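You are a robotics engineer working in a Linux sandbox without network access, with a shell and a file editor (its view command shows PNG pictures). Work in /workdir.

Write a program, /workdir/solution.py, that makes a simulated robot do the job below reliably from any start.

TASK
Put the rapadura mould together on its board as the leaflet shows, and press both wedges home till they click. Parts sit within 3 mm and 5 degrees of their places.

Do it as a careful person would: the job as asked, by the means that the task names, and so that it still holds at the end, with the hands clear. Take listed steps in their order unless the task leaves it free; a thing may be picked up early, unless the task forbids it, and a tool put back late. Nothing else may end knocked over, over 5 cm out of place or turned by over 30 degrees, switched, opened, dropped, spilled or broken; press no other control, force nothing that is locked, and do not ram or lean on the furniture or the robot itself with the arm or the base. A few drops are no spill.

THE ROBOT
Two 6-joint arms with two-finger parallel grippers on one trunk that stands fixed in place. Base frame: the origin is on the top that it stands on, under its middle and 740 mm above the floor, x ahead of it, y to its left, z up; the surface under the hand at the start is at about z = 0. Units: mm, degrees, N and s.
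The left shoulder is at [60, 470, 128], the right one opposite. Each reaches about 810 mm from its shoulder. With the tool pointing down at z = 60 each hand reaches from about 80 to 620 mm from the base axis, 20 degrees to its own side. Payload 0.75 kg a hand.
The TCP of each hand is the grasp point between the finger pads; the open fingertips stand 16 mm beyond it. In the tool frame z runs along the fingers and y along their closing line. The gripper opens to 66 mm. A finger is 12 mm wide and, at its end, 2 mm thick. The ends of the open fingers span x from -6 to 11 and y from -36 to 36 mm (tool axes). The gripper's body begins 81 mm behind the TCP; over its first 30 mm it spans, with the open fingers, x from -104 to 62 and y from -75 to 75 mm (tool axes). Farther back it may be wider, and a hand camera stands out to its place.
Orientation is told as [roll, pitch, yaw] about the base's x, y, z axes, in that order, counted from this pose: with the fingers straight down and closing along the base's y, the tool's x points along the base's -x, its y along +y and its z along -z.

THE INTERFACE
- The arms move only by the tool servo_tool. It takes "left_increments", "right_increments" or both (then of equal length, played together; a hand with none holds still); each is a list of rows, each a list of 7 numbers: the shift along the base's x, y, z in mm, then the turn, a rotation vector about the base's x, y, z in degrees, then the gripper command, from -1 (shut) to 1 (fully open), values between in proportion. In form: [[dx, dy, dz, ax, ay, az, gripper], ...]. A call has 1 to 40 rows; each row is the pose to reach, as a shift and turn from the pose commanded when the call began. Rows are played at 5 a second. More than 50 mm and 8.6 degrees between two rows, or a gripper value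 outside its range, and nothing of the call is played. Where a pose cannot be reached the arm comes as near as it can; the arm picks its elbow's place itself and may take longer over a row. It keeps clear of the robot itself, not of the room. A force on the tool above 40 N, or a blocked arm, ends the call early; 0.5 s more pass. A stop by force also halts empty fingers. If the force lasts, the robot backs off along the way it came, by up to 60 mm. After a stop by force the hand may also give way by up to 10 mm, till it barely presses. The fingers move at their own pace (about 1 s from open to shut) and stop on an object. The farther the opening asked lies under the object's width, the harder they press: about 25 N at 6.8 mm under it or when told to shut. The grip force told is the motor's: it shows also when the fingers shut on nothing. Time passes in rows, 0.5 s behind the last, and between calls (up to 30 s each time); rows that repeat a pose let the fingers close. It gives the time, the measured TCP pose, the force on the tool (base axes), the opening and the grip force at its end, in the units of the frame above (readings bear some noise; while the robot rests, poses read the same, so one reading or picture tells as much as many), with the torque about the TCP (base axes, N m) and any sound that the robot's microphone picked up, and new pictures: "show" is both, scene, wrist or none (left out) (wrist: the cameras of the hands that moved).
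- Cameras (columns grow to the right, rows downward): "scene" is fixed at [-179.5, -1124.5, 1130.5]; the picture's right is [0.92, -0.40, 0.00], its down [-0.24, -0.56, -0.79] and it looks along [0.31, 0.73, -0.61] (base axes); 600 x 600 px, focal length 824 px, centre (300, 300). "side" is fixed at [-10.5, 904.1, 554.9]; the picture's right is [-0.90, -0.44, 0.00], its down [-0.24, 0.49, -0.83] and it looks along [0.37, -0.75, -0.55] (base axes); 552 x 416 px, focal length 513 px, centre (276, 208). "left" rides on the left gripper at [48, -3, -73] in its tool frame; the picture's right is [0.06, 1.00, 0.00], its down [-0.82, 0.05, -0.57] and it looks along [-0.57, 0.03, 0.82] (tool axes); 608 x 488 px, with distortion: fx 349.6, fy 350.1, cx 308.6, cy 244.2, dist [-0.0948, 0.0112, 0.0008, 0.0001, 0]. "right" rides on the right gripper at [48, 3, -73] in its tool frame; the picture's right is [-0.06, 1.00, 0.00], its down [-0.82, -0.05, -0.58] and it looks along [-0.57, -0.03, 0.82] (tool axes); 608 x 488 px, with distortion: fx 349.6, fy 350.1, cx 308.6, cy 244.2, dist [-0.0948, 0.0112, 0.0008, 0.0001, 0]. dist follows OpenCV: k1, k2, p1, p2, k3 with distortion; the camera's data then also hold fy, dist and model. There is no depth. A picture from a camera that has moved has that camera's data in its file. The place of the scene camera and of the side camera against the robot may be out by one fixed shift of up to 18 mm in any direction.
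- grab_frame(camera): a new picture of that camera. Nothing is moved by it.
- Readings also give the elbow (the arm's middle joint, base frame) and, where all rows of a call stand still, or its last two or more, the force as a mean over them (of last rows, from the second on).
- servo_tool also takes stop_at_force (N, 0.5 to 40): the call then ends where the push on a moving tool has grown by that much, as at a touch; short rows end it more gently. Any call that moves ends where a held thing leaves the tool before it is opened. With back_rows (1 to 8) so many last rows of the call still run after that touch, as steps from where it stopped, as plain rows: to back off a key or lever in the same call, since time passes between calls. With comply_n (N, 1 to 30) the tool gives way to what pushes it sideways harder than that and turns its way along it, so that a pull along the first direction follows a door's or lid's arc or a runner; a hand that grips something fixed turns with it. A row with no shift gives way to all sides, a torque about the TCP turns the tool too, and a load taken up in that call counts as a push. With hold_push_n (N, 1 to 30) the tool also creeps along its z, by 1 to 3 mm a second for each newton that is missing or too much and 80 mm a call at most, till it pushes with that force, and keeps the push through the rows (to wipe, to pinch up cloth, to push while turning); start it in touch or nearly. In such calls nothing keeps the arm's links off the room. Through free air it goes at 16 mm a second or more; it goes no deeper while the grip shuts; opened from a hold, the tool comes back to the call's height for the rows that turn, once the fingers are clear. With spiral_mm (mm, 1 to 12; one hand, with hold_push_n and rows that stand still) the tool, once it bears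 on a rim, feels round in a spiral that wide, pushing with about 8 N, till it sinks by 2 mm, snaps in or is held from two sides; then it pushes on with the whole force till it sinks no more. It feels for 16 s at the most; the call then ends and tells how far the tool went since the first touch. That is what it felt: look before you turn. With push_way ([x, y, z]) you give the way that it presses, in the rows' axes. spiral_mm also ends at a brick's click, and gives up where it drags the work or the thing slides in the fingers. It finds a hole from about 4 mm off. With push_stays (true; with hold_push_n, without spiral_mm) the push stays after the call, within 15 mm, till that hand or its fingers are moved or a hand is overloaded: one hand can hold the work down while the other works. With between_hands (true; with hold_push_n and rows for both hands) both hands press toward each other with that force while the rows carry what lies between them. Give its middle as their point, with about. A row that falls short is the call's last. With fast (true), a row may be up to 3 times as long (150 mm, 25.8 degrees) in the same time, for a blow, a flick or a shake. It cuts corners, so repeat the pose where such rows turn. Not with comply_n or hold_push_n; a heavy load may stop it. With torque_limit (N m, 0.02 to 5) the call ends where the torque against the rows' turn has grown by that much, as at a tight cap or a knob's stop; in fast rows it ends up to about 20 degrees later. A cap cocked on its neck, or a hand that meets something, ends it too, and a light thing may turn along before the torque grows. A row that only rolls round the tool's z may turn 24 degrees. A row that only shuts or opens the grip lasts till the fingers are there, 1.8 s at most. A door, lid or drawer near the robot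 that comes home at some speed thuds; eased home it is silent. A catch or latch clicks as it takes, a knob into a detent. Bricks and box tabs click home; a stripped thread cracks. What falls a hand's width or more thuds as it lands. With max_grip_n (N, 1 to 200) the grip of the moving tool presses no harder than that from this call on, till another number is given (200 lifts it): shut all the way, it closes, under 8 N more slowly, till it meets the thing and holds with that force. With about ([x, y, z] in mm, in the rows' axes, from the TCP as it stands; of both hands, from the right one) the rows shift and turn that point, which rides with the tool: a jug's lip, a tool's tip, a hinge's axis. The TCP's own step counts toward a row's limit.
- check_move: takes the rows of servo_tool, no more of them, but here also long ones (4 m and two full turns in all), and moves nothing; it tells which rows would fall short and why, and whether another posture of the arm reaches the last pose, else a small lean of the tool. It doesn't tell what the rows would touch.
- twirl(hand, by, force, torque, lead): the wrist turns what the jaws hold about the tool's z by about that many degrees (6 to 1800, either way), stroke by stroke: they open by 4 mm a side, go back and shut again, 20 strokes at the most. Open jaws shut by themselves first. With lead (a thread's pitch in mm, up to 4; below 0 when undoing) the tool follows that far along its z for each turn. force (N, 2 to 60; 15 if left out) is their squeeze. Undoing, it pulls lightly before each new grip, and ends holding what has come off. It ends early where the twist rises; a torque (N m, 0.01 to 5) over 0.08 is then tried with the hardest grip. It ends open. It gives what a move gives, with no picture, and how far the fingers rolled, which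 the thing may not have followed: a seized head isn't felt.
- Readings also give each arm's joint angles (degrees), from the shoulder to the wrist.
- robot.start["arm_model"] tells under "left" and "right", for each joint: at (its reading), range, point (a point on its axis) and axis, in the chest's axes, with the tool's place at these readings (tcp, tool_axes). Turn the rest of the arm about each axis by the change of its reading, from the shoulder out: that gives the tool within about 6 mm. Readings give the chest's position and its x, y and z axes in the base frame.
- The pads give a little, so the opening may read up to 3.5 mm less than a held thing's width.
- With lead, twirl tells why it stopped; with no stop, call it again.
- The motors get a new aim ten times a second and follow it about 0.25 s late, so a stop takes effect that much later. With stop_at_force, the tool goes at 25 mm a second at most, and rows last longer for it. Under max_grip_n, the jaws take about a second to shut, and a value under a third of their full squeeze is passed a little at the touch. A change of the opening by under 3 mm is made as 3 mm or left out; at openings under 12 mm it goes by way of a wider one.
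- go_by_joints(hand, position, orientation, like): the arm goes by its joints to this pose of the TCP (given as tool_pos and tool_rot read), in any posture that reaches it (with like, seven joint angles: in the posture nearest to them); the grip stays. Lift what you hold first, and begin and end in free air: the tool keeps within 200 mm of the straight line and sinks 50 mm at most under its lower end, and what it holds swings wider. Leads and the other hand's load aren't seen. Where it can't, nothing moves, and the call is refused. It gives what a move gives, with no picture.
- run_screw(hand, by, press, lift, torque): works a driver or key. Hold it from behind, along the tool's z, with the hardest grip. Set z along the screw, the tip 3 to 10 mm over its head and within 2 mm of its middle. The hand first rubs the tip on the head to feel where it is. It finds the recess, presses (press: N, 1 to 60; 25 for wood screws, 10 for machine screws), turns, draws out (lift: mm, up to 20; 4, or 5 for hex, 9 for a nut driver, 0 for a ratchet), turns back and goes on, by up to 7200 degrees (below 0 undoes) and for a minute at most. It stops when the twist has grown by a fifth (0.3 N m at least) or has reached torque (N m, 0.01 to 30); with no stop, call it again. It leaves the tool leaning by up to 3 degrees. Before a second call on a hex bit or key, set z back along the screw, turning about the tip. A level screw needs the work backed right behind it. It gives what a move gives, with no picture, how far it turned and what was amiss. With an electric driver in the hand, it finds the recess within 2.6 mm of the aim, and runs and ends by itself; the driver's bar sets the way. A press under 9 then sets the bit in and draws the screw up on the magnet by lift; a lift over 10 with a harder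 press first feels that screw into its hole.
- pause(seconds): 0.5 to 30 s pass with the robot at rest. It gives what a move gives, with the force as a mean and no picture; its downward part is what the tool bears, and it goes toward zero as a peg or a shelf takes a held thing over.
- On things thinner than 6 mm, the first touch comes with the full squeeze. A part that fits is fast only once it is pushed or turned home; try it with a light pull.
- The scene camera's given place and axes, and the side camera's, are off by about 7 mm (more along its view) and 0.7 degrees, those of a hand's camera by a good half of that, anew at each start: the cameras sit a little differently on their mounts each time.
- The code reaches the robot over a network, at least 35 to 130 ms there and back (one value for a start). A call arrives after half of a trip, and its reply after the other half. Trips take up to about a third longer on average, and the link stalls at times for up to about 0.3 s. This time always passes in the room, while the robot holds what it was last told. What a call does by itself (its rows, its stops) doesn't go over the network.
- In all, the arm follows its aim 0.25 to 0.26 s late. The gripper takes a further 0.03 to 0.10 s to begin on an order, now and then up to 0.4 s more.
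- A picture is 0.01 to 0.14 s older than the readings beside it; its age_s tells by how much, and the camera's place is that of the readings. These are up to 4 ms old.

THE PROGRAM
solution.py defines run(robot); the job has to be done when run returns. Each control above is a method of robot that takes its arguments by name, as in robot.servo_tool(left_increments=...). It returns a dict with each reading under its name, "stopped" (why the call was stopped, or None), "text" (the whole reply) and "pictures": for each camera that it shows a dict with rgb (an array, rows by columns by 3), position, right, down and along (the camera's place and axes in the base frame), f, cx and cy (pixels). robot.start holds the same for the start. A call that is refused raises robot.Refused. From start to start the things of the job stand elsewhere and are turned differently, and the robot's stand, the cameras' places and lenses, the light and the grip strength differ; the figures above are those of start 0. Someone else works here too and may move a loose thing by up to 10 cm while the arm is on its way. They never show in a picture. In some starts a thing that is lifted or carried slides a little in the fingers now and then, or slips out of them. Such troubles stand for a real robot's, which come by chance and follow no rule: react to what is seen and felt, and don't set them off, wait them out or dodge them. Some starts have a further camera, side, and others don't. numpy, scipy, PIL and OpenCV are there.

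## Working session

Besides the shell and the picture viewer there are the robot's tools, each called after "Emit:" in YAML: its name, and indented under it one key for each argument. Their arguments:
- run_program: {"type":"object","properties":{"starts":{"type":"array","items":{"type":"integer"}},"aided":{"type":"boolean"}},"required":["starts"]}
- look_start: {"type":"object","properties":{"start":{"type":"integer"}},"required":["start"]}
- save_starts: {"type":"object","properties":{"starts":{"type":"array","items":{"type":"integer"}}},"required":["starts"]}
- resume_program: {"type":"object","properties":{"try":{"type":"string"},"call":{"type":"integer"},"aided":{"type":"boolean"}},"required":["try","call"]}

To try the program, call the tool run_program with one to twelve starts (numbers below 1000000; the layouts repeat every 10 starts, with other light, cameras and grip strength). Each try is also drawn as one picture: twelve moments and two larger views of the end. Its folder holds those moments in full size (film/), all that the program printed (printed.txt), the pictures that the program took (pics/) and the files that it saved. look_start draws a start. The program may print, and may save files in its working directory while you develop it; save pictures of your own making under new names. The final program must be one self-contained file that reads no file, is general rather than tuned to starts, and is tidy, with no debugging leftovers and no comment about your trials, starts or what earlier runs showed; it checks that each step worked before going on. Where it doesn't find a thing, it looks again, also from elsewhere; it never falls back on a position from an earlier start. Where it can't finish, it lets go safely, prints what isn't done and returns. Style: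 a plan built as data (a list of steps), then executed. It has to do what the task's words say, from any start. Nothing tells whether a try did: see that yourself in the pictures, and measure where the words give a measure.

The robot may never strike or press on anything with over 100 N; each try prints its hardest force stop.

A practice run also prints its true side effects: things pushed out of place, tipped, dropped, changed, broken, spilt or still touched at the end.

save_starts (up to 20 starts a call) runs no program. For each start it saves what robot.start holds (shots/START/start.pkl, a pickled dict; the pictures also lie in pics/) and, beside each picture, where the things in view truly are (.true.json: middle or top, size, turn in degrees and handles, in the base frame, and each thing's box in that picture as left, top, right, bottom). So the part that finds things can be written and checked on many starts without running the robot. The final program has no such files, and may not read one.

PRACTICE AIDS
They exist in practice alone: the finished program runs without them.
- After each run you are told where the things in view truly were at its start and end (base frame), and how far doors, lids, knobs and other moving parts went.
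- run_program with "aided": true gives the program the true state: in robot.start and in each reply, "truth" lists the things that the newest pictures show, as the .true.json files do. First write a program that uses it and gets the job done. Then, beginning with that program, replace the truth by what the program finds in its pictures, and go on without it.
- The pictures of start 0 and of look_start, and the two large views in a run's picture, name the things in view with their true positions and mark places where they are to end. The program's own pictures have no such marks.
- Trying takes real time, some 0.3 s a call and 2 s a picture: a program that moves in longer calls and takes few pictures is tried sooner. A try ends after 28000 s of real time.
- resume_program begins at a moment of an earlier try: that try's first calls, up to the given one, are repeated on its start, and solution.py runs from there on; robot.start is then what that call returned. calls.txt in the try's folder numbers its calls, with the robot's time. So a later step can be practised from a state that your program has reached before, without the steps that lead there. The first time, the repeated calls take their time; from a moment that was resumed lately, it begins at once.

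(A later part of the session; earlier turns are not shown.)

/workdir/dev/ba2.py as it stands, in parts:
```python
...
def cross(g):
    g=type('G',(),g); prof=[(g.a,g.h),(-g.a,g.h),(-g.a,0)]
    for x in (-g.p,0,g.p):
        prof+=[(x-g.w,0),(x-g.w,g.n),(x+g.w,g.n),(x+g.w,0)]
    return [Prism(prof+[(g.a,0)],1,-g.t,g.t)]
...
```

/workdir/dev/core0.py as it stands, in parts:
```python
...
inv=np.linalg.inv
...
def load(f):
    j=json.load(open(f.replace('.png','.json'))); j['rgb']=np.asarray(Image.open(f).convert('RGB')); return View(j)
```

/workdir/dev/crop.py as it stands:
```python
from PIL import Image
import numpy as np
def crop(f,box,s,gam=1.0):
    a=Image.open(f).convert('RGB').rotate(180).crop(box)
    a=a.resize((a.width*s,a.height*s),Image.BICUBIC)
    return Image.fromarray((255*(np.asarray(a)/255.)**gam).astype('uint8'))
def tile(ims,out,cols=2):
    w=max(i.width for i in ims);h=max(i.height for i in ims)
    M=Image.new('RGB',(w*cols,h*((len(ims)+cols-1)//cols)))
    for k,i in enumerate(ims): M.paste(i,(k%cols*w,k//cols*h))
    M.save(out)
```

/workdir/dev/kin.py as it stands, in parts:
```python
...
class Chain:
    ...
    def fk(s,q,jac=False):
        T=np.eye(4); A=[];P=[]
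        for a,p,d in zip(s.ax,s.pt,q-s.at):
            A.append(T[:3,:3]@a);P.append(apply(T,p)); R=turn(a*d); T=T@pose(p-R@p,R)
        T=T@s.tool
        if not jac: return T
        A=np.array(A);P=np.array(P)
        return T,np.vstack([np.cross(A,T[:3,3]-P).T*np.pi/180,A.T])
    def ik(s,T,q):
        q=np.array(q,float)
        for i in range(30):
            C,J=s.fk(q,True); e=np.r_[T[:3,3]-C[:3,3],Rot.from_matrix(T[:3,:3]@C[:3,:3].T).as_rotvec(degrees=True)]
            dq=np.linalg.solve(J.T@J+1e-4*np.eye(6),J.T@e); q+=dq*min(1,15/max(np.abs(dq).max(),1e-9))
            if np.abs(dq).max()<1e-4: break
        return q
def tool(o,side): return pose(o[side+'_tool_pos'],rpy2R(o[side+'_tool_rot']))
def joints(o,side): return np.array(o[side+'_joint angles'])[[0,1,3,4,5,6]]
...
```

```bash
cd /workdir; cat > dev/an5.py <<'E'
from kin import *
np.set_printoptions(formatter={'float':lambda v:f'{v:6.2f}'})
for d in ('004_start0',):
    S,log=pickle.load(open(f'runs/{d}/log.pkl','rb')); C={s:Chain(S['arm_model'][s]) for s in ('left','right')}
    prev={s:joints(S,s) for s in C}
    for o in log[:76]:
        s,Tc,tag=o['cmd']; q=joints(o,s); T,J=C[s].fk(q,True); qm=C[s].ik(tool(o,s),q); qc=C[s].ik(Tc,q)
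        tau=J[:3].T@np.array(o[s+'_wrist_force'])*180/np.pi/1000+J[3:].T@np.array(o[s+'_wrist_torque'])
        print(s[0],tag[:5].ljust(5),np.round(Tc[:3,3]).astype(int),'dq',qm-prev[s],'lag',qc-qm,'tau',tau[[0,1,2,4]]); prev[s]=qm
E
python3 dev/an5.py; sed -n '/^def run/,$p' runs/004_start0/solution.py
```

```text
r go    [ 300 -300  250] dq [-17.70 -37.28  44.66  -0.08  -7.74 -17.74] lag [ -0.40  -0.65   1.52   0.01  -1.37  -0.40] tau [ -0.03   0.04  -1.68  -1.34]
l go    [370 220 130] dq [ 11.88  13.37   9.28   0.19 -23.17 -77.49] lag [ -0.10   0.41   0.33  -0.13  -0.89  -0.56] tau [ -0.09  -1.08  -1.32  -0.20]
l step  [366 220 130] dq [ -0.02   0.01   0.40   0.47  -0.01  -0.55] lag [  0.13   0.10   0.32  -0.30  -0.48   0.29] tau [ -0.14  -0.91  -1.12  -0.45]
l step  [362 221 130] dq [  0.26  -0.00   0.67   0.08   0.05   0.24] lag [  0.06  -0.20   0.06  -0.08  -0.13   0.35] tau [ -0.24  -0.65  -2.08  -1.27]
l step  [358 221 130] dq [  0.06  -0.06   0.26   0.31   0.46   0.29] lag [  0.20  -0.44   0.19  -0.09  -0.20   0.36] tau [ -0.53  -0.70  -2.00  -1.19]
l step  [353 221 130] dq [  0.13   0.03   0.11   0.50   0.76   0.01] lag [  0.27  -0.77   0.49  -0.29  -0.55   0.65] tau [ -0.49  -0.42  -1.87  -1.24]
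l step  [349 222 131] dq [  0.38   0.01   0.43   0.21   0.19   0.74] lag [  0.08  -1.08   0.45  -0.20  -0.34   0.21] tau [  0.14  -0.27  -2.13  -1.48]
l step  [345 222 131] dq [  0.16   0.01   0.08   0.16   0.70   0.05] lag [  0.13  -1.39   0.77  -0.06  -0.64   0.46] tau [  0.08  -0.27  -1.62  -1.17]
l step  [341 222 131] dq [  0.24  -0.18   0.53   0.08   0.13   0.53] lag [  0.08  -1.52   0.64   0.16  -0.36   0.23] tau [  0.08  -0.24  -2.45  -1.74]
l step  [337 223 131] dq [  0.10  -0.41   0.47   0.49   0.47   0.09] lag [  0.19  -1.41   0.57  -0.02  -0.43   0.44] tau [ -0.14  -0.07  -1.71  -1.31]
l step  [341 222 131] dq [  0.05   0.08  -0.08  -0.03   0.28  -0.03] lag [ -0.06  -1.19   0.25  -0.30  -1.11   0.17] tau [  0.16   0.25  -0.90  -0.66]
l step  [345 222 131] dq [ -0.30  -0.04  -0.04  -0.20  -0.42  -0.17] lag [  0.04  -0.85  -0.11  -0.40  -1.09   0.04] tau [  0.31   0.63   0.31   0.03]
l step  [349 222 131] dq [ -0.18   0.01  -0.08  -0.22  -0.42  -0.45] lag [  0.02  -0.56  -0.42  -0.48  -1.07   0.19] tau [ -0.18   0.87   1.53   0.74]
l step  [353 221 130] dq [ -0.23  -0.02  -0.22  -0.17  -0.40  -0.10] lag [  0.05  -0.23  -0.60  -0.60  -1.07  -0.01] tau [  0.30   1.17   2.03   0.97]
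l step  [358 221 130] dq [ -0.08  -0.05  -0.33  -0.52  -0.50  -0.15] lag [ -0.07   0.12  -0.67  -0.38  -0.97  -0.15] tau [ -0.04   0.52   2.02   1.30]
l step  [362 221 130] dq [ -0.23   0.10  -0.51  -0.09  -0.58  -0.73] lag [ -0.04   0.32  -0.55  -0.59  -0.80   0.27] tau [ -0.13   0.48   2.16   1.40]
l step  [366 220 130] dq [ -0.13   0.36  -0.59  -0.41  -0.10  -0.02] lag [ -0.11   0.25  -0.36  -0.48  -1.10  -0.00] tau [  0.18   0.78   2.64   1.58]
l step  [370 220 130] dq [ -0.17   0.25  -0.33  -0.41  -0.38  -0.47] lag [ -0.14   0.31  -0.43  -0.38  -1.12   0.16] tau [  0.20   0.13   1.72   1.29]
l step  [374 220 130] dq [ -0.33   0.29  -0.30  -0.25  -0.44  -0.16] lag [ -0.01   0.32  -0.53  -0.43  -1.09   0.03] tau [  0.11   0.19   1.98   1.45]
l step  [378 220 130] dq [ -0.13   0.29  -0.41  -0.33  -0.28  -0.34] lag [ -0.08   0.32  -0.52  -0.40  -1.21   0.07] tau [ -0.01   0.40   2.41   1.66]
l step  [382 219 130] dq [ -0.13   0.14  -0.23  -0.35  -0.66  -0.03] lag [ -0.14   0.49  -0.69  -0.35  -0.95  -0.20] tau [ -0.02   0.69   2.50   1.58]
l step  [387 219 130] dq [ -0.36   0.58  -0.65  -0.25  -0.26  -0.69] lag [  0.02   0.21  -0.44  -0.40  -1.09   0.19] tau [  0.11   0.41   2.21   1.49]
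l step  [391 219 130] dq [ -0.21   0.33  -0.36  -0.31  -0.38  -0.53] lag [  0.03   0.17  -0.48  -0.39  -1.11   0.42] tau [  0.44   0.45   2.12   1.44]
l step  [395 219 130] dq [ -0.17  -0.02  -0.02  -0.39  -0.79  -0.04] lag [ -0.00   0.50  -0.86  -0.30  -0.71   0.16] tau [ -0.04   0.05   1.78   1.37]
l step  [399 219 130] dq [ -0.15   0.63  -0.88  -0.24  -0.08  -0.08] lag [ -0.05   0.16  -0.38  -0.36  -1.04  -0.06] tau [  0.01   0.71   2.34   1.39]
l step  [403 219 130] dq [ -0.27   0.45  -0.60  -0.22  -0.19  -0.51] lag [  0.02   0.02  -0.18  -0.43  -1.25   0.15] tau [ -0.01   0.27   1.78   1.31]
l step  [399 219 130] dq [ -0.03   0.03   0.03   0.11  -0.27  -0.05] lag [  0.25  -0.32   0.19  -0.24  -0.58   0.50] tau [ -0.10  -0.79  -1.74  -0.75]
l step  [395 219 130] dq [  0.25  -0.08   0.42   0.24  -0.01   0.09] lag [  0.19  -0.54   0.17  -0.18  -0.17   0.71] tau [  0.03  -0.76  -2.04  -1.18]
l step  [391 219 130] dq [  0.08   0.02   0.04   0.36   0.93   0.36] lag [  0.31  -0.86   0.53  -0.23  -0.70   0.65] tau [ -0.18  -0.12  -1.22  -0.96]
l step  [387 219 130] dq [  0.29   0.01   0.51   0.24   0.31   0.52] lag [  0.22  -1.17   0.43  -0.17  -0.62   0.42] tau [ -0.27   0.08  -1.41  -1.21]
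l step  [382 219 130] dq [  0.20  -0.04   0.31   0.07   0.31   0.18] lag [  0.21  -1.43   0.51   0.06  -0.53   0.54] tau [ -0.30  -0.46  -2.53  -1.73]
l step  [378 220 130] dq [  0.09  -0.18   0.32   0.68   0.38   0.30] lag [  0.32  -1.55   0.59  -0.31  -0.51   0.54] tau [  0.37  -0.10  -2.30  -1.75]
l step  [374 220 130] dq [  0.34  -0.22   0.36   0.06   0.58   0.23] lag [  0.18  -1.63   0.64  -0.07  -0.69   0.61] tau [  0.10   0.49  -1.04  -1.14]
l step  [370 220 130] dq [  0.16  -0.52   0.86   0.48   0.07   0.32] lag [  0.22  -1.41   0.18  -0.25  -0.36   0.58] tau [  0.19   0.19  -1.36  -1.20]
l step  [366 220 130] dq [  0.43  -0.18   0.10  -0.01   0.36   0.74] lag [ -0.01  -1.53   0.48   0.06  -0.32   0.15] tau [ -0.14   0.03  -2.36  -1.83]
l step  [362 221 130] dq [ -0.05  -0.16   0.36   0.61   0.36  -0.02] lag [  0.25  -1.68   0.52  -0.25  -0.28   0.47] tau [ -0.06   0.09  -2.21  -1.73]
l pause [362 221 130] dq [  0.13  -0.14   0.23  -0.08  -0.03   0.05] lag [  0.12  -1.54   0.29  -0.17  -0.24   0.42] tau [  0.18   0.04  -1.86  -1.44]
l go    [370 220 130] dq [ -0.44   0.01  -0.07  -0.08  -0.01  -0.32] lag [  0.16  -0.95  -0.44  -0.69  -1.03   0.14] tau [  0.44   1.02   1.52   0.69]
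l go    [370  60 130] dq [ 14.07  22.07 -35.86  -0.70  11.82 103.53] lag [  0.12   0.40  -1.05   0.09   0.21   0.61] tau [ -0.74   1.25   3.00   1.95]
l step  [366  61 131] dq [  0.34   0.32  -0.63   0.01   0.82   0.74] lag [ -0.03  -0.22  -0.01   0.38  -0.21   0.17] tau [ -0.34   0.41   1.37   0.91]
l step  [362  61 131] dq [  0.05   0.01  -0.03   0.36   0.54   0.02] lag [  0.13  -0.53   0.42   0.32  -0.35   0.45] tau [ -0.03  -0.35   0.24   0.29]
l step  [358  62 132] dq [  0.25   0.03   0.48   0.29   0.30   0.62] lag [  0.08  -0.86   0.34   0.34  -0.25   0.13] tau [ -0.16  -0.73  -1.79  -1.34]
l step  [354  63 133] dq [  0.27  -0.05   0.49   0.12   0.26   0.15] lag [  0.01  -1.11   0.25   0.52  -0.11   0.28] tau [ -0.17  -0.58  -2.08  -1.70]
l step  [350  63 133] dq [  0.23  -0.04   0.27   0.49   0.33   0.59] lag [ -0.02  -1.37   0.38   0.33  -0.04  -0.01] tau [  0.28  -0.74  -2.32  -1.83]
l step  [346  64 134] dq [  0.17  -0.06   0.24   0.12   0.88   0.14] lag [  0.00  -1.61   0.54   0.52  -0.52   0.15] tau [ -0.42   0.00  -1.13  -1.16]
l step  [342  65 135] dq [  0.24  -0.03   0.37   0.25   0.19   0.20] lag [ -0.03  -1.88   0.58   0.56  -0.31   0.25] tau [ -0.33  -0.33  -2.63  -2.32]
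l step  [338  66 135] dq [  0.09  -0.23   0.65   0.61   0.33   0.42] lag [  0.08  -1.95   0.33   0.25  -0.24   0.13] tau [ -0.02  -0.26  -2.30  -2.06]
l step  [342  65 135] dq [  0.04   0.08  -0.17   0.04   0.37  -0.06] lag [ -0.17  -1.73   0.10  -0.09  -1.01  -0.10] tau [  0.23   0.78   0.11  -0.19]
l step  [346  64 134] dq [ -0.05  -0.09  -0.21  -0.63  -0.37   0.01] lag [ -0.31  -1.34  -0.09   0.24  -1.03  -0.41] tau [ -0.09   1.03   1.39   0.79]
l step  [350  63 133] dq [ -0.18  -0.03  -0.28  -0.25  -0.42  -0.54] lag [ -0.33  -1.01  -0.20   0.19  -1.01  -0.18] tau [  0.02   1.44   2.26   1.36]
l step  [354  63 133] dq [ -0.42   0.05  -0.20  -0.00  -0.56  -0.30] lag [ -0.11  -0.76  -0.40  -0.11  -0.85  -0.18] tau [ -0.29   1.14   2.20   1.50]
l step  [358  62 132] dq [ -0.21  -0.07  -0.58  -0.25  -0.38  -0.16] lag [ -0.10  -0.39  -0.22  -0.16  -0.86  -0.32] tau [  0.29   1.31   2.68   1.81]
l step  [362  61 131] dq [ -0.08   0.15  -0.80  -0.57  -0.12  -0.43] lag [ -0.23  -0.24   0.18   0.12  -1.15  -0.19] tau [  0.31   0.60   2.23   1.81]
l step  [366  61 131] dq [ -0.04   0.52  -0.62  -0.32  -0.14  -0.02] lag [ -0.38  -0.47   0.40   0.14  -1.41  -0.46] tau [  0.10   0.99   2.88   2.23]
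l step  [370  60 130] dq [ -0.36   0.03  -0.10  -0.04  -1.06  -0.34] lag [ -0.23  -0.19   0.10  -0.12  -0.74  -0.42] tau [  0.11  -0.11   0.71   0.84]
l step  [374  59 129] dq [ -0.11   0.48  -0.40  -0.57  -0.00  -0.48] lag [ -0.31  -0.37   0.09   0.15  -1.14  -0.23] tau [  0.26   1.04   3.01   2.28]
l step  [378  59 129] dq [ -0.44   0.14  -0.21   0.02  -0.79  -0.23] lag [ -0.08  -0.21  -0.10  -0.18  -0.75  -0.30] tau [  0.32  -0.05   0.83   0.89]
l step  [382  58 128] dq [ -0.23   0.14  -0.08  -0.18  -0.32  -0.62] lag [ -0.05  -0.05  -0.41  -0.30  -0.83   0.02] tau [  0.39   0.79   2.21   1.75]
l step  [386  58 128] dq [ -0.20   0.10  -0.18  -0.43  -0.51  -0.07] lag [ -0.05   0.16  -0.63  -0.17  -0.72  -0.21] tau [  0.16   0.41   2.54   2.25]
l step  [390  57 127] dq [ -0.01  -0.04   0.11  -0.37  -0.89  -0.48] lag [ -0.24   0.50  -1.14  -0.10  -0.23  -0.03] tau [  0.17   0.91   2.34   1.78]
l step  [394  57 127] dq [ -0.26   0.66  -1.01  -0.31   0.09  -0.14] lag [ -0.18   0.14  -0.54  -0.10  -0.72  -0.19] tau [  0.21   1.83   3.17   2.00]
l step  [398  56 126] dq [ -0.02   0.42  -0.57  -0.45  -0.09   0.01] lag [ -0.36   0.01  -0.37   0.06  -1.03  -0.50] tau [ -0.11   1.20   3.04   2.25]
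l step  [402  56 126] dq [ -0.18   0.19  -0.30  -0.28  -0.81  -0.57] lag [ -0.38   0.12  -0.47   0.04  -0.62  -0.23] tau [  0.08   0.05   1.42   1.42]
l step  [398  56 126] dq [ -0.05  -0.03   0.16   0.21  -0.23  -0.06] lag [ -0.13  -0.15  -0.24   0.13   0.01   0.14] tau [  0.21  -0.70  -1.12  -0.74]
l step  [394  57 127] dq [  0.10  -0.01   0.49   0.26   0.15   0.40] lag [ -0.03  -0.44  -0.33   0.18   0.26   0.03] tau [ -0.15  -1.13  -1.93  -1.32]
l step  [390  57 127] dq [  0.25   0.02   0.52   0.08   0.31   0.16] lag [ -0.08  -0.75  -0.45   0.39   0.35   0.17] tau [  0.03  -0.11  -0.91  -0.93]
l step  [386  58 128] dq [  0.14   0.02   0.04   0.17   0.85   0.23] lag [ -0.02  -1.08  -0.09   0.52  -0.10   0.24] tau [ -0.25  -0.52  -1.77  -1.48]
l step  [382  58 128] dq [  0.20  -0.02   0.28   0.49   0.27   0.26] lag [ -0.02  -1.35   0.03   0.34   0.03   0.28] tau [ -0.08  -0.83  -2.38  -1.89]
l step  [378  59 129] dq [  0.15  -0.04   0.63   0.31   0.17   0.53] lag [  0.02  -1.61  -0.20   0.33   0.26   0.05] tau [ -0.24  -0.70  -2.89  -2.40]
l step  [374  59 129] dq [  0.36  -0.04   0.39   0.05   0.58   0.35] lag [ -0.14  -1.86  -0.20   0.58   0.09  -0.00] tau [  0.37  -0.37  -2.33  -2.11]
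l step  [370  60 130] dq [ -0.01  -0.00  -0.07   0.61   0.92  -0.08] lag [  0.07  -2.16   0.28   0.26  -0.43   0.37] tau [ -0.15   0.24  -1.44  -1.56]
l step  [366  61 131] dq [  0.20  -0.33   0.56   0.36   0.15   0.56] lag [  0.07  -2.13   0.11   0.20  -0.18   0.11] tau [ -0.24  -0.12  -1.96  -1.85]
l step  [362  61 131] dq [  0.31  -0.29   0.28   0.01   0.51   0.19] lag [ -0.03  -2.14   0.23   0.49  -0.30   0.22] tau [  0.05   0.07  -2.37  -2.32]
l pause [362  61 131] dq [  0.02  -0.14   0.14   0.08   0.05   0.01] lag [ -0.05  -2.00   0.09   0.41  -0.35   0.20] tau [  0.26   0.37  -1.60  -1.74]
l go    [370  60 130] dq [ -0.21  -0.02  -0.18  -0.11  -0.50  -0.19] lag [ -0.24  -1.38  -0.53  -0.08  -0.65  -0.21] tau [ -0.23   1.55   1.87   0.92]
l go    [370 350 200] dq [-31.51 -37.97  39.81  -0.23  -3.36 -31.47] lag [ -0.47  -1.51   0.81   0.13  -0.32  -0.48] tau [ -0.09   0.07  -2.09  -1.62]
def run(robot):
    log=[]
    L=Arm(robot,'left',log); R=Arm(robot,'right',log)
    R.go([300,-300,250],[0,0,0])
    def test(A,p,rpy,pics):
        A.go(p,rpy); q=A.C.ik(A.T,joints(A.o,A.side))
        u=np.array([.2,.3,.4,.3,.4,.3])*np.array([1,-1,1,1,1,1])
        for k in list(range(1,9))+list(range(7,-9,-1))+list(range(-7,3)):
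            A.play([A.C.fk(q+u*k)],'step',show='wrist' if pics and k%2==0 else 'none')
        A.o=robot.pause(seconds=3); A.o['cmd']=(A.side,A.T,'pause'); log.append(A.o)
        A.go(p,rpy)
    test(L,[370,220,130],[0,0,-90],True)
    test(L,[370,60,130],[0,0,0],True)
    L.go([370,350,200],[0,0,0])
    test(R,[370,-50,130],[0,0,90],True)
    pickle.dump((robot.start,log),open('log.pkl','wb'))
```

```bash
cd /workdir; python3 - <<'E'
import sys; sys.path.insert(0,'dev')
from crop import *
B='runs/003_start0/pics/'
import glob
print(sorted(glob.glob(B+'*left.png'))[-22:])
ims=[crop(B+f,(0,0,608,488),1,0.55) for f in ('032_left.png','036_left.png','041_left.png','045_left.png') if glob.glob(B+f)]+[crop(f'shots/{k}/pics/000_right.png',(0,0,608,488),1,0.55) for k in (7,6)]
tile(ims,'v/m.png',3)
E
```

```text
['runs/003_start0/pics/022_left.png', 'runs/003_start0/pics/023_left.png', 'runs/003_start0/pics/024_left.png', 'runs/003_start0/pics/026_left.png', 'runs/003_start0/pics/027_left.png', 'runs/003_start0/pics/028_left.png', 'runs/003_start0/pics/030_left.png', 'runs/003_start0/pics/031_left.png', 'runs/003_start0/pics/032_left.png', 'runs/003_start0/pics/033_left.png', 'runs/003_start0/pics/035_left.png', 'runs/003_start0/pics/036_left.png', 'runs/003_start0/pics/038_left.png', 'runs/003_start0/pics/039_left.png', 'runs/003_start0/pics/040_left.png', 'runs/003_start0/pics/041_left.png', 'runs/003_start0/pics/043_left.png', 'runs/003_start0/pics/044_left.png', 'runs/003_start0/pics/045_left.png', 'runs/003_start0/pics/046_left.png', 'runs/003_start0/pics/052_left.png', 'runs/003_start0/pics/053_left.png']
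```

View /workdir/v/m.png

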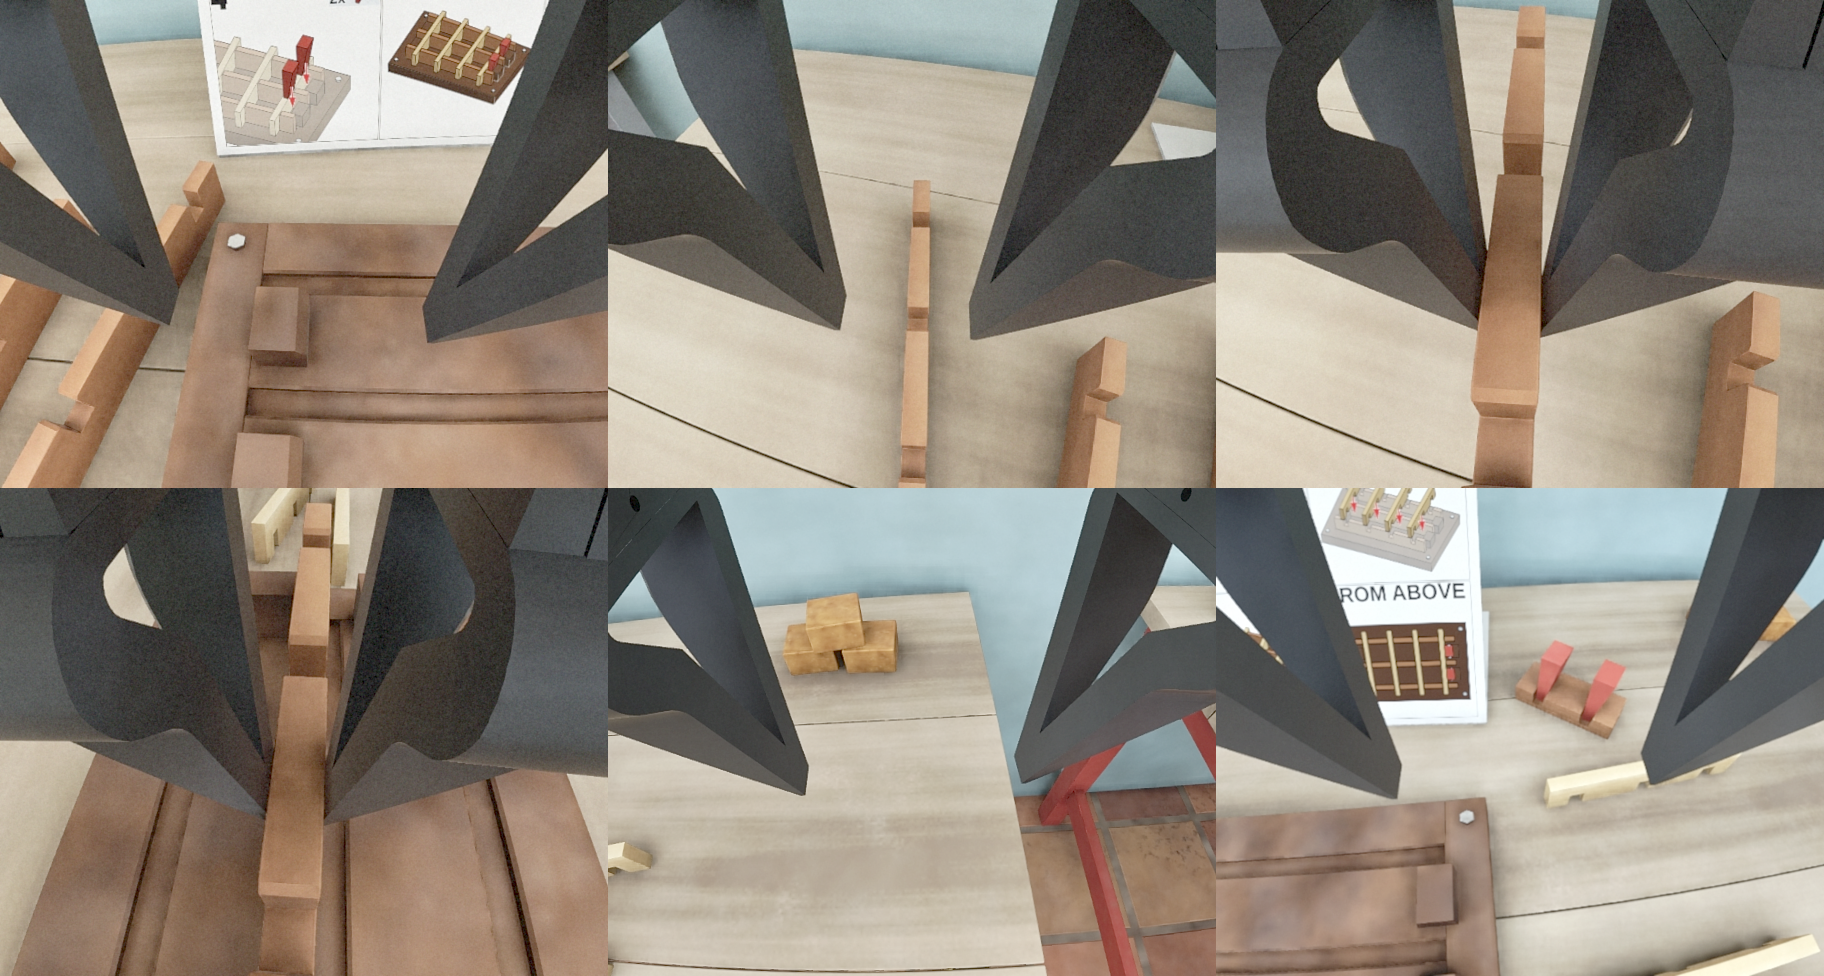

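```bash
cd /workdir; mkdir -p src; cat > src/p1_geometry.py <<'E'
"""Puts the rapadura mould together: long slats, cross slats, then the two wedges.

Everything is found with the hand cameras, by fitting the parts' edges to the
pictures. The same fits keep an estimate of how far each arm truly lies from its
readings. Poses are 4x4 matrices in the base frame; units are mm and degrees.
"""
from dataclasses import dataclass, field

import cv2
import numpy as np
from numpy.linalg import inv, norm


class Trouble(Exception):
    """A step did not work."""


# ---------------------------------------------------------------- geometry

def turn(vector):
    return cv2.Rodrigues(np.radians(np.array(vector, float)))[0]


def turn_of(rotation):
    return np.degrees(cv2.Rodrigues(rotation[:3, :3])[0].ravel())


def pose(position=(0, 0, 0), rotation=np.eye(3)):
    matrix = np.eye(4)
    matrix[:3, :3], matrix[:3, 3] = rotation, position
    return matrix


def placed(x=0, y=0, z=0, yaw=0, pitch=0, roll=0):
    return pose((x, y, z), turn((0, 0, yaw)) @ turn((0, pitch, 0)) @ turn((roll, 0, 0)))


def nudge(six):
    return pose(six[:3], turn(six[3:]))


def nudge_of(matrix):
    return np.r_[matrix[:3, 3], turn_of(matrix)]


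def shifted(matrix, x=0, y=0, z=0):
    return pose((x, y, z)) @ matrix


def apply(matrix, points):
    return np.asarray(points) @ matrix[:3, :3].T + matrix[:3, 3]


def yaw_of(matrix):
    return np.degrees(np.arctan2(matrix[1, 0], matrix[0, 0]))


def wrapped(angle, period=360):
    return (angle + period / 2) % period - period / 2


def difference(goal, start):
    """Shift and turn, in base axes, that lead from one pose to another."""
    return np.r_[goal[:3, 3] - start[:3, 3], turn_of(goal[:3, :3] @ start[:3, :3].T)]


def between(start, goal, shift, angle):
    """Poses along the straight way to the goal, at most `shift` and `angle` apart."""
    way = difference(goal, start)
    count = int(np.ceil(max(norm(way[:3]) / shift, norm(way[3:]) / angle, 1e-6)))
    return [pose(start[:3, 3] + way[:3] * share, turn(way[3:] * share) @ start[:3, :3])
            for share in np.arange(1, count + 1) / count]


DOWN = pose(rotation=np.diag([-1.0, 1.0, -1.0]))


def hand(*place, **named):
    """The pose of a tool that points down, turned as `placed` does."""
    return placed(*place, **named) @ DOWN


E
cat > src/p3_arm.py <<'E'
# ---------------------------------------------------------------- arms

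class Chain:
    """Kinematics of one arm."""
    JOINTS = [0, 1, 3, 4, 5, 6]

    def __init__(self, model, chest):
        self.zero, self.limits, points, axes = (
            np.array(model[key], float)[self.JOINTS] for key in ("at", "range", "point", "axis"))
        self.points = points + chest
        self.axes = axes / norm(axes, axis=1, keepdims=True)
        self.tool = pose(np.add(model["tcp"], chest), squared_up(np.transpose(model["tool_axes"])))

    def forward(self, joints):
        """The tool's pose, and its change per degree of each joint."""
        link, axes, points = np.eye(4), [], []
        for axis, point, angle in zip(self.axes, self.points, joints - self.zero):
            axes.append(link[:3, :3] @ axis)
            points.append(apply(link, point))
            rotation = turn(axis * angle)
            link = link @ pose(point - rotation @ point, rotation)
        tool = link @ self.tool
        levers = np.radians(np.cross(axes, tool[:3, 3] - points))
        return tool, np.vstack([levers.T, np.transpose(axes)])

    def solve(self, goal, joints):
        """Joint angles near the given ones that reach the goal, or None."""
        joints = np.array(joints, float)
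        for _ in range(40):
            tool, slopes = self.forward(joints)
            miss = difference(goal, tool)
            if norm(miss) < 0.005:
                return joints
            step = np.linalg.solve(slopes.T @ slopes + 1e-4 * np.eye(6), slopes.T @ miss)
            joints += step * min(1, 15 / np.abs(step).max())
        return None


def squared_up(rotation):
    left, _, right = np.linalg.svd(rotation)
    return left @ right


class Friction:
    """Learns how far each joint trails its command: a bias, and a band to either side."""

    def __init__(self):
        self.state = np.array([[0, 0.17], [-0.5, 0.9], [0, 0.42], [0, 0.22], [-0.4, 0.33], [0, 0.25]])
        self.spread = np.array([np.diag([0.3, 0.25 * band]) ** 2 for band in self.state[:, 1]])

    @staticmethod
    def terms(sense, reach):
        return np.column_stack([np.ones(6), sense * [1, max(reach, 250) / 400, 1, 1, 1, 1]])

    def lead(self, sense, reach):
        return (self.terms(sense, reach) * self.state).sum(1)

    def learn(self, lag, sense, reach, travel):
        drift = 0.04 + 0.006 * min(travel, 60)
        for joint, terms in enumerate(self.terms(sense, reach)):
            spread = self.spread[joint]
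            spread += np.diag([drift, 0.15 * drift]) ** 2
            if sense[joint]:
                gain = spread @ terms / (terms @ spread @ terms + 0.17 ** 2)
                self.state[joint] += gain * np.clip(lag[joint] - terms @ self.state[joint], -1.2, 1.2)
                spread -= np.outer(gain, terms @ spread)


class Arm:
    """Moves one hand through true poses, making up for joint friction and reading errors."""
    ELBOW = 2
    FULL_OPENING = 66.0

    def __init__(self, robot, side, estimate):
        self.robot, self.side, self.estimate = robot, side, estimate
        self.chain = Chain(robot.start["arm_model"][side], np.array(robot.start["chest position"]))
        self.friction = Friction()
        self.note(robot.start)
        self.aim = pose(self.reading[:3, 3]) @ DOWN
        self.mount = inv(self.reading) @ camera_pose(robot.start["pictures"][side])
        self.grip_command = 1.0
        self.held = None

    def note(self, reply):
        self.reply = reply
        roll, pitch, yaw = reply[self.side + "_tool_rot"]
        self.reading = hand(*reply[self.side + "_tool_pos"], yaw, pitch, roll)
        rounded = np.array(reply[self.side + "_joint angles"])[Chain.JOINTS]
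        exact = self.chain.solve(self.reading, rounded)
        self.joints = rounded if exact is None else exact
        self.opening = reply[self.side + "_opening"]
        self.force = np.array(reply[self.side + "_wrist_force"])

    @property
    def tool(self):
        return self.estimate.tool(self)

    def joints_for(self, goal, near=None):
        """Readings at which the tool truly is at the goal, or None where it is out of reach."""
        offsets = self.estimate.joint_offsets(self)
        joints = self.chain.solve(goal, (self.joints if near is None else near) + offsets)
        if joints is None:
            return None
        joints -= offsets
        low, high = self.chain.limits.T
        inside = np.all((joints > low + 3) & (joints < high - 3)) and joints[self.ELBOW] > 22
        return joints if inside else None

    def reach_of(self, tool):
        return norm(tool[:2, 3] - self.chain.points[0, :2])

    def follow(self, path, touching=False, **options):
        """Plays the poses of the path, one a row."""
        start = rest = joints = self.joints
        sense, aims = np.zeros(6), [self.aim]
        for goal in path:
            joints = self.joints_for(goal, joints)
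            if joints is None:
                raise Trouble(f"the {self.side} arm cannot reach {goal[:3, 3].round()}")
            gap = joints - rest
            sense = np.where(np.abs(gap) > 0.06, np.sign(gap), np.where(gap * sense >= 0, sense, 0))
            rest = np.where(sense != 0, joints, rest)
            command = rest + self.friction.lead(sense, self.reach_of(goal))
            aims += between(aims[-1], self.chain.forward(command)[0], 48, 8.3)
        for first in range(1, len(aims), 40):
            if self.send(aims[first:first + 40], **options):
                break
        travel = np.abs(self.joints - start)
        self.estimate.age(self, travel)
        if not touching and not self.reply["stopped"]:
            self.friction.learn(command - self.joints, sense, self.reach_of(self.reading), travel.max())
        return self.reply["stopped"]

    def send(self, aims, **options):
        rows = [[*difference(aim, self.aim).tolist(), self.grip_command] for aim in aims]
        self.note(self.robot.servo_tool(**{self.side + "_increments": rows}, **options))
        self.aim = self.reading if self.reply["stopped"] else aims[-1]
        return self.reply["stopped"]

    def go(self, *goals, step=35, **options):
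        """Moves in straight lines through the goals, `step` mm a row."""
        path = [self.tool]
        for goal in goals:
            path += between(path[-1], goal, step, step / 5)
        return self.follow(path[1:] + path[-1:], **options)

    def grip(self, opening):
        self.grip_command = 2 * opening / self.FULL_OPENING - 1
        self.send([self.aim] * 2)


E
cat > src/stub_est.py <<'E'
def camera_pose(picture):
    return pose(picture["position"], squared_up(np.transpose([picture[key] for key in ("right", "down", "along")])))
class Estimate:
    def joint_offsets(self, arm): return np.zeros(6)
    def tool(self, arm): return arm.chain.forward(arm.joints)[0]
    def age(self, arm, travel): pass
E
cat > src/logger.py <<'E'
import pickle as _pickle, time as _time
class _Logged:
    def __init__(s, robot):
        s._r=robot; s.start=robot.start; s.Refused=robot.Refused; s.log=[('start',{},s._strip(robot.start))]
    def _strip(s,o):
        o=dict(o); o['pictures']={k:{a:b for a,b in p.items() if a!='rgb'} for k,p in (o.get('pictures') or {}).items()}; return o
    def __getattr__(s,name):
        def call(**kw):
            o=getattr(s._r,name)(**kw); s.log.append((name,kw,s._strip(o))); return o
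        return call
_run=run
def run(robot):
    np.set_printoptions(suppress=True,linewidth=200,precision=1)
    r=_Logged(robot)
    try: _run(r)
    finally: _pickle.dump(r.log,open('log.pkl','wb'))
E
cat > src/x_survey.py <<'E'
def run(robot):
    est=Estimate(); L=Arm(robot,'left',est); R=Arm(robot,'right',est)
    def see(A,*p):
        T=hand(*p); s=A.go(T,show='wrist'); print(A.side[0],p,difference(A.tool,T),s or '')
    see(R,330,-330,260,0,25)
    see(L,300,170,280,0,0)
    see(L,360,300,230,-90,0)
    see(L,360,230,140,-90,0)
    see(L,370,130,150,0,0)
    see(L,380,440,300,-90,20)
    see(L,380,540,300,-90,10)
    see(L,330,450,300,0,20)
    see(R,330,-220,280,90,15)
    see(R,330,-100,260,90,15)
    see(R,200,-130,280,90,10)
    see(R,220,-130,280,0,10)
    see(R,400,-130,230,0,0)
    see(R,370,-50,170,90,0)
E
cat src/p1_geometry.py src/stub_est.py src/p3_arm.py src/x_survey.py src/logger.py > solution.py
python3 - <<'E'
import pickle,numpy as np
exec(open('/workdir/solution.py').read())
class Rb: start=pickle.load(open('/workdir/shots/0/start.pkl','rb'))
est=Estimate(); L=Arm(Rb,'left',est); R=Arm(Rb,'right',est)
import re
for m in re.finditer(r'see\(([LR]),([-\d,]+)\)',open('/workdir/src/x_survey.py').read()):
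    A=eval(m[1]); p=eval(m[2]); q=A.joints_for(hand(*p)); print(m[0],None if q is None else q.round(), (hand(*p)@A.mount)[:3,3].round(), (hand(*p)@A.mount)[:3,2].round(2))
E
```

```text
see(R,330,-330,260,0,25) [ 22.   4.  82.  10. 117.  24.] [ 318. -327.  346.] [ 0.17 -0.04 -0.98]
see(L,300,170,280,0,0) [ 51.   6.  73.   0. 101.  51.] [252. 167. 352.] [ 0.57  0.03 -0.82]
see(L,360,300,230,-90,0) [ 30.  -3.  93.  -0.  90. -61.] [357. 348. 302.] [ 0.03 -0.57 -0.82]
see(L,360,230,140,-90,0) [ 39.   7.  98.  -0.  75. -51.] [357. 278. 212.] [ 0.03 -0.57 -0.82]
see(L,370,130,150,0,0) [48. 21. 76.  0. 83. 48.] [322. 127. 222.] [ 0.57  0.03 -0.82]
see(L,380,440,300,-90,20) [ 17.  -4.  83. -20. 106. -78.] [377. 460. 384.] [ 0.03 -0.26 -0.97]
see(L,380,540,300,-90,10) [ -6.  -6.  83. -10. 101. -98.] [377. 574. 379.] [ 0.03 -0.42 -0.91]
see(L,330,450,300,0,20) [  3.  -3.  82.   1. 121.   4.] [310. 447. 384.] [ 0.26  0.03 -0.97]
see(R,330,-220,280,90,15) [ 48.  10.  68. -11. 113. -45.] [ 327. -247.  363.] [ 0.04  0.34 -0.94]
see(R,330,-100,260,90,15) None [ 327. -127.  343.] [ 0.04  0.34 -0.94]
see(R,200,-130,280,90,10) [ 69.   9.  69.  -4. 111. -22.] [ 197. -164.  360.] [ 0.04  0.42 -0.91]
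see(R,220,-130,280,0,10) [ 60.   7.  71.   9. 106.  62.] [ 186. -127.  360.] [ 0.42 -0.04 -0.91]
see(R,400,-130,230,0,0) [ 45.  26.  52.   0. 102.  45.] [ 352. -127.  303.] [ 0.57 -0.04 -0.82]
see(R,370,-50,170,90,0) [ 54.  36.  48.  -0.  96. -36.] [367. -98. 243.] [ 0.04  0.57 -0.82]
```

```bash
cd /workdir; sed -i 's/see(R,330,-100,260,90,15)/see(R,330,-130,220,90,8)/' src/x_survey.py; cat src/p1_geometry.py src/stub_est.py src/p3_arm.py src/x_survey.py src/logger.py > solution.py
```

```text
(no output)
```

Emit:
run_program:
  starts: [0,1]

```text
start 0: the program ran to its end; ended at 37 s after 14 calls; force stops 0; side effects: none; picture: runs/006_start0/film.png
truly, at the start (base frame, mm): long slat middle [391.0, 372.0, 21.0], turned -13.0 degrees; long slat middle [352.0, 455.0, 21.0], turned -6.0 degrees; long slat middle [444.0, 538.0, 21.0], turned 13.0 degrees; cross slat middle [191.0, -52.0, 18.0], turned -72.0 degrees; cross slat middle [281.0, -154.0, 18.0], turned -94.0 degrees; cross slat middle [357.0, -166.0, 18.0], turned -92.0 degrees; cross slat middle [409.0, -197.0, 18.0], turned -102.0 degrees; wedge middle [493.0, -91.0, 37.0], turned -86.0 degrees; wedge middle [497.0, -145.0, 37.0], turned -86.0 degrees; wedge holder middle [495.0, -112.0, 11.0], turned -86.0 degrees; leaflet middle [687.0, 148.0, 133.0], turned -86.0 degrees
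truly, at the end (base frame, mm): long slat middle [391.0, 372.0, 21.0], turned -13.0 degrees; long slat middle [352.0, 455.0, 21.0], turned -6.0 degrees; long slat middle [444.0, 538.0, 21.0], turned 13.0 degrees; cross slat middle [191.0, -52.0, 18.0], turned -72.0 degrees; cross slat middle [281.0, -154.0, 18.0], turned -94.0 degrees; cross slat middle [357.0, -166.0, 18.0], turned -92.0 degrees; cross slat middle [409.0, -197.0, 18.0], turned -102.0 degrees; wedge middle [493.0, -91.0, 37.0], turned -86.0 degrees; wedge middle [497.0, -145.0, 37.0], turned -86.0 degrees; wedge holder middle [495.0, -112.0, 11.0], turned -86.0 degrees; leaflet middle [687.0, 148.0, 133.0], turned -86.0 degrees
r (330, -330, 260, 0, 25) [-1.6 -0.6  7.2  0.  -0.  -0.2] 
l (300, 170, 280, 0, 0) [-3.2 -1.9 -1.   0.4  0.2 -0.2] 
l (360, 300, 230, -90, 0) [ 3.1  3.1  1.3 -0.5  0.2  0.4] 
l (360, 230, 140, -90, 0) [-3.6  1.2 -0.3  0.3 -0.  -0.5] 
l (370, 130, 150, 0, 0) [-0.3 -1.2 -5.4  0.5 -0.1 -0.2] 
l (380, 440, 300, -90, 20) [-1.1 -0.1  7.2 -0.3 -0.1 -0. ] 
l (380, 540, 300, -90, 10) [ 3.2  1.1 -1.3 -0.3 -0.4  0. ] 
l (330, 450, 300, 0, 20) [ 0.7  1.2 -0.1  0.6 -0.4  0.1] 
r (330, -220, 280, 90, 15) [3.1 1.2 1.  0.2 0.5 0.6] 
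r (330, -130, 220, 90, 8) [ 1.5 -2.1 -6.9 -0.6  0.6 -0.1] 
r (200, -130, 280, 90, 10) [-0.   2.5 -4.3 -0.9  0.4 -0.1] 
r (220, -130, 280, 0, 10) [-1.6  0.7  1.6  0.1 -0.8 -0.4] 
r (400, -130, 230, 0, 0) [ 0.2  1.5 -6.5 -0.2  0.4  0. ] 
r (370, -50, 170, 90, 0) [ 0.1  0.9 -3.6 -0.3  0.7 -0. ]

start 1: the program ran to its end; ended at 37 s after 14 calls; force stops 0; side effects: none; picture: runs/006_start1/film.png
truly, at the start (base frame, mm): long slat middle [348.0, 397.0, 21.0], turned 1.0 degrees; long slat middle [351.0, 469.0, 21.0], turned 1.0 degrees; long slat middle [453.0, 532.0, 21.0], turned -6.0 degrees; cross slat middle [172.0, -160.0, 18.0], turned -122.0 degrees; cross slat middle [311.0, -138.0, 18.0], turned -108.0 degrees; cross slat middle [403.0, -197.0, 18.0], turned -91.0 degrees; cross slat middle [434.0, -160.0, 18.0], turned -90.0 degrees; wedge middle [502.0, -146.0, 37.0], turned -61.0 degrees; wedge middle [528.0, -194.0, 37.0], turned -61.0 degrees; wedge holder middle [512.0, -165.0, 11.0], turned -61.0 degrees; leaflet middle [665.0, 135.0, 133.0], turned -87.0 degrees
truly, at the end (base frame, mm): long slat middle [348.0, 397.0, 21.0], turned 1.0 degrees; long slat middle [351.0, 469.0, 21.0], turned 1.0 degrees; long slat middle [453.0, 532.0, 21.0], turned -6.0 degrees; cross slat middle [172.0, -160.0, 18.0], turned -122.0 degrees; cross slat middle [311.0, -138.0, 18.0], turned -108.0 degrees; cross slat middle [403.0, -197.0, 18.0], turned -91.0 degrees; cross slat middle [434.0, -160.0, 18.0], turned -90.0 degrees; wedge middle [502.0, -146.0, 37.0], turned -61.0 degrees; wedge middle [528.0, -194.0, 37.0], turned -61.0 degrees; wedge holder middle [512.0, -165.0, 11.0], turned -61.0 degrees; leaflet middle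 [665.0, 135.0, 133.0], turned -87.0 degrees
r (330, -330, 260, 0, 25) [ 3.9 -0.5  6.3  0.3  0.2 -0.1] 
l (300, 170, 280, 0, 0) [ 0.6 -2.7  1.8  0.3 -0.  -0.1] 
l (360, 300, 230, -90, 0) [-0.   0.7 -2.6 -0.6  0.7 -0. ] 
l (360, 230, 140, -90, 0) [-1.4  0.7  4.  -0.4 -0.6 -0.3] 
l (370, 130, 150, 0, 0) [-0.8  0.8 -5.8  1.   0.1  0.3] 
l (380, 440, 300, -90, 20) [ 0.2 -0.1  1.7 -0.5 -0.1 -0.2] 
l (380, 540, 300, -90, 10) [-0.3  0.6  3.4 -0.   0.   0.1] 
l (330, 450, 300, 0, 20) [ 1.1 -1.   0.3  0.1 -0.2  0.2] 
r (330, -220, 280, 90, 15) [-0.6  1.6  9.3  0.5 -0.3  0.6] 
r (330, -130, 220, 90, 8) [-1.7 -1.2 -1.7  0.2  0.4  0.1] 
r (200, -130, 280, 90, 10) [ 0.5  1.9  4.   0.5 -0.  -0.4] 
r (220, -130, 280, 0, 10) [-0.8  0.9  2.6  0.6 -0.8 -0.6] 
r (400, -130, 230, 0, 0) [ 0.4 -0.3 -9.3 -0.6  0.7  0.3] 
r (370, -50, 170, 90, 0) [-0.6  1.5 -4.4 -0.4  1.  -0. ]
```

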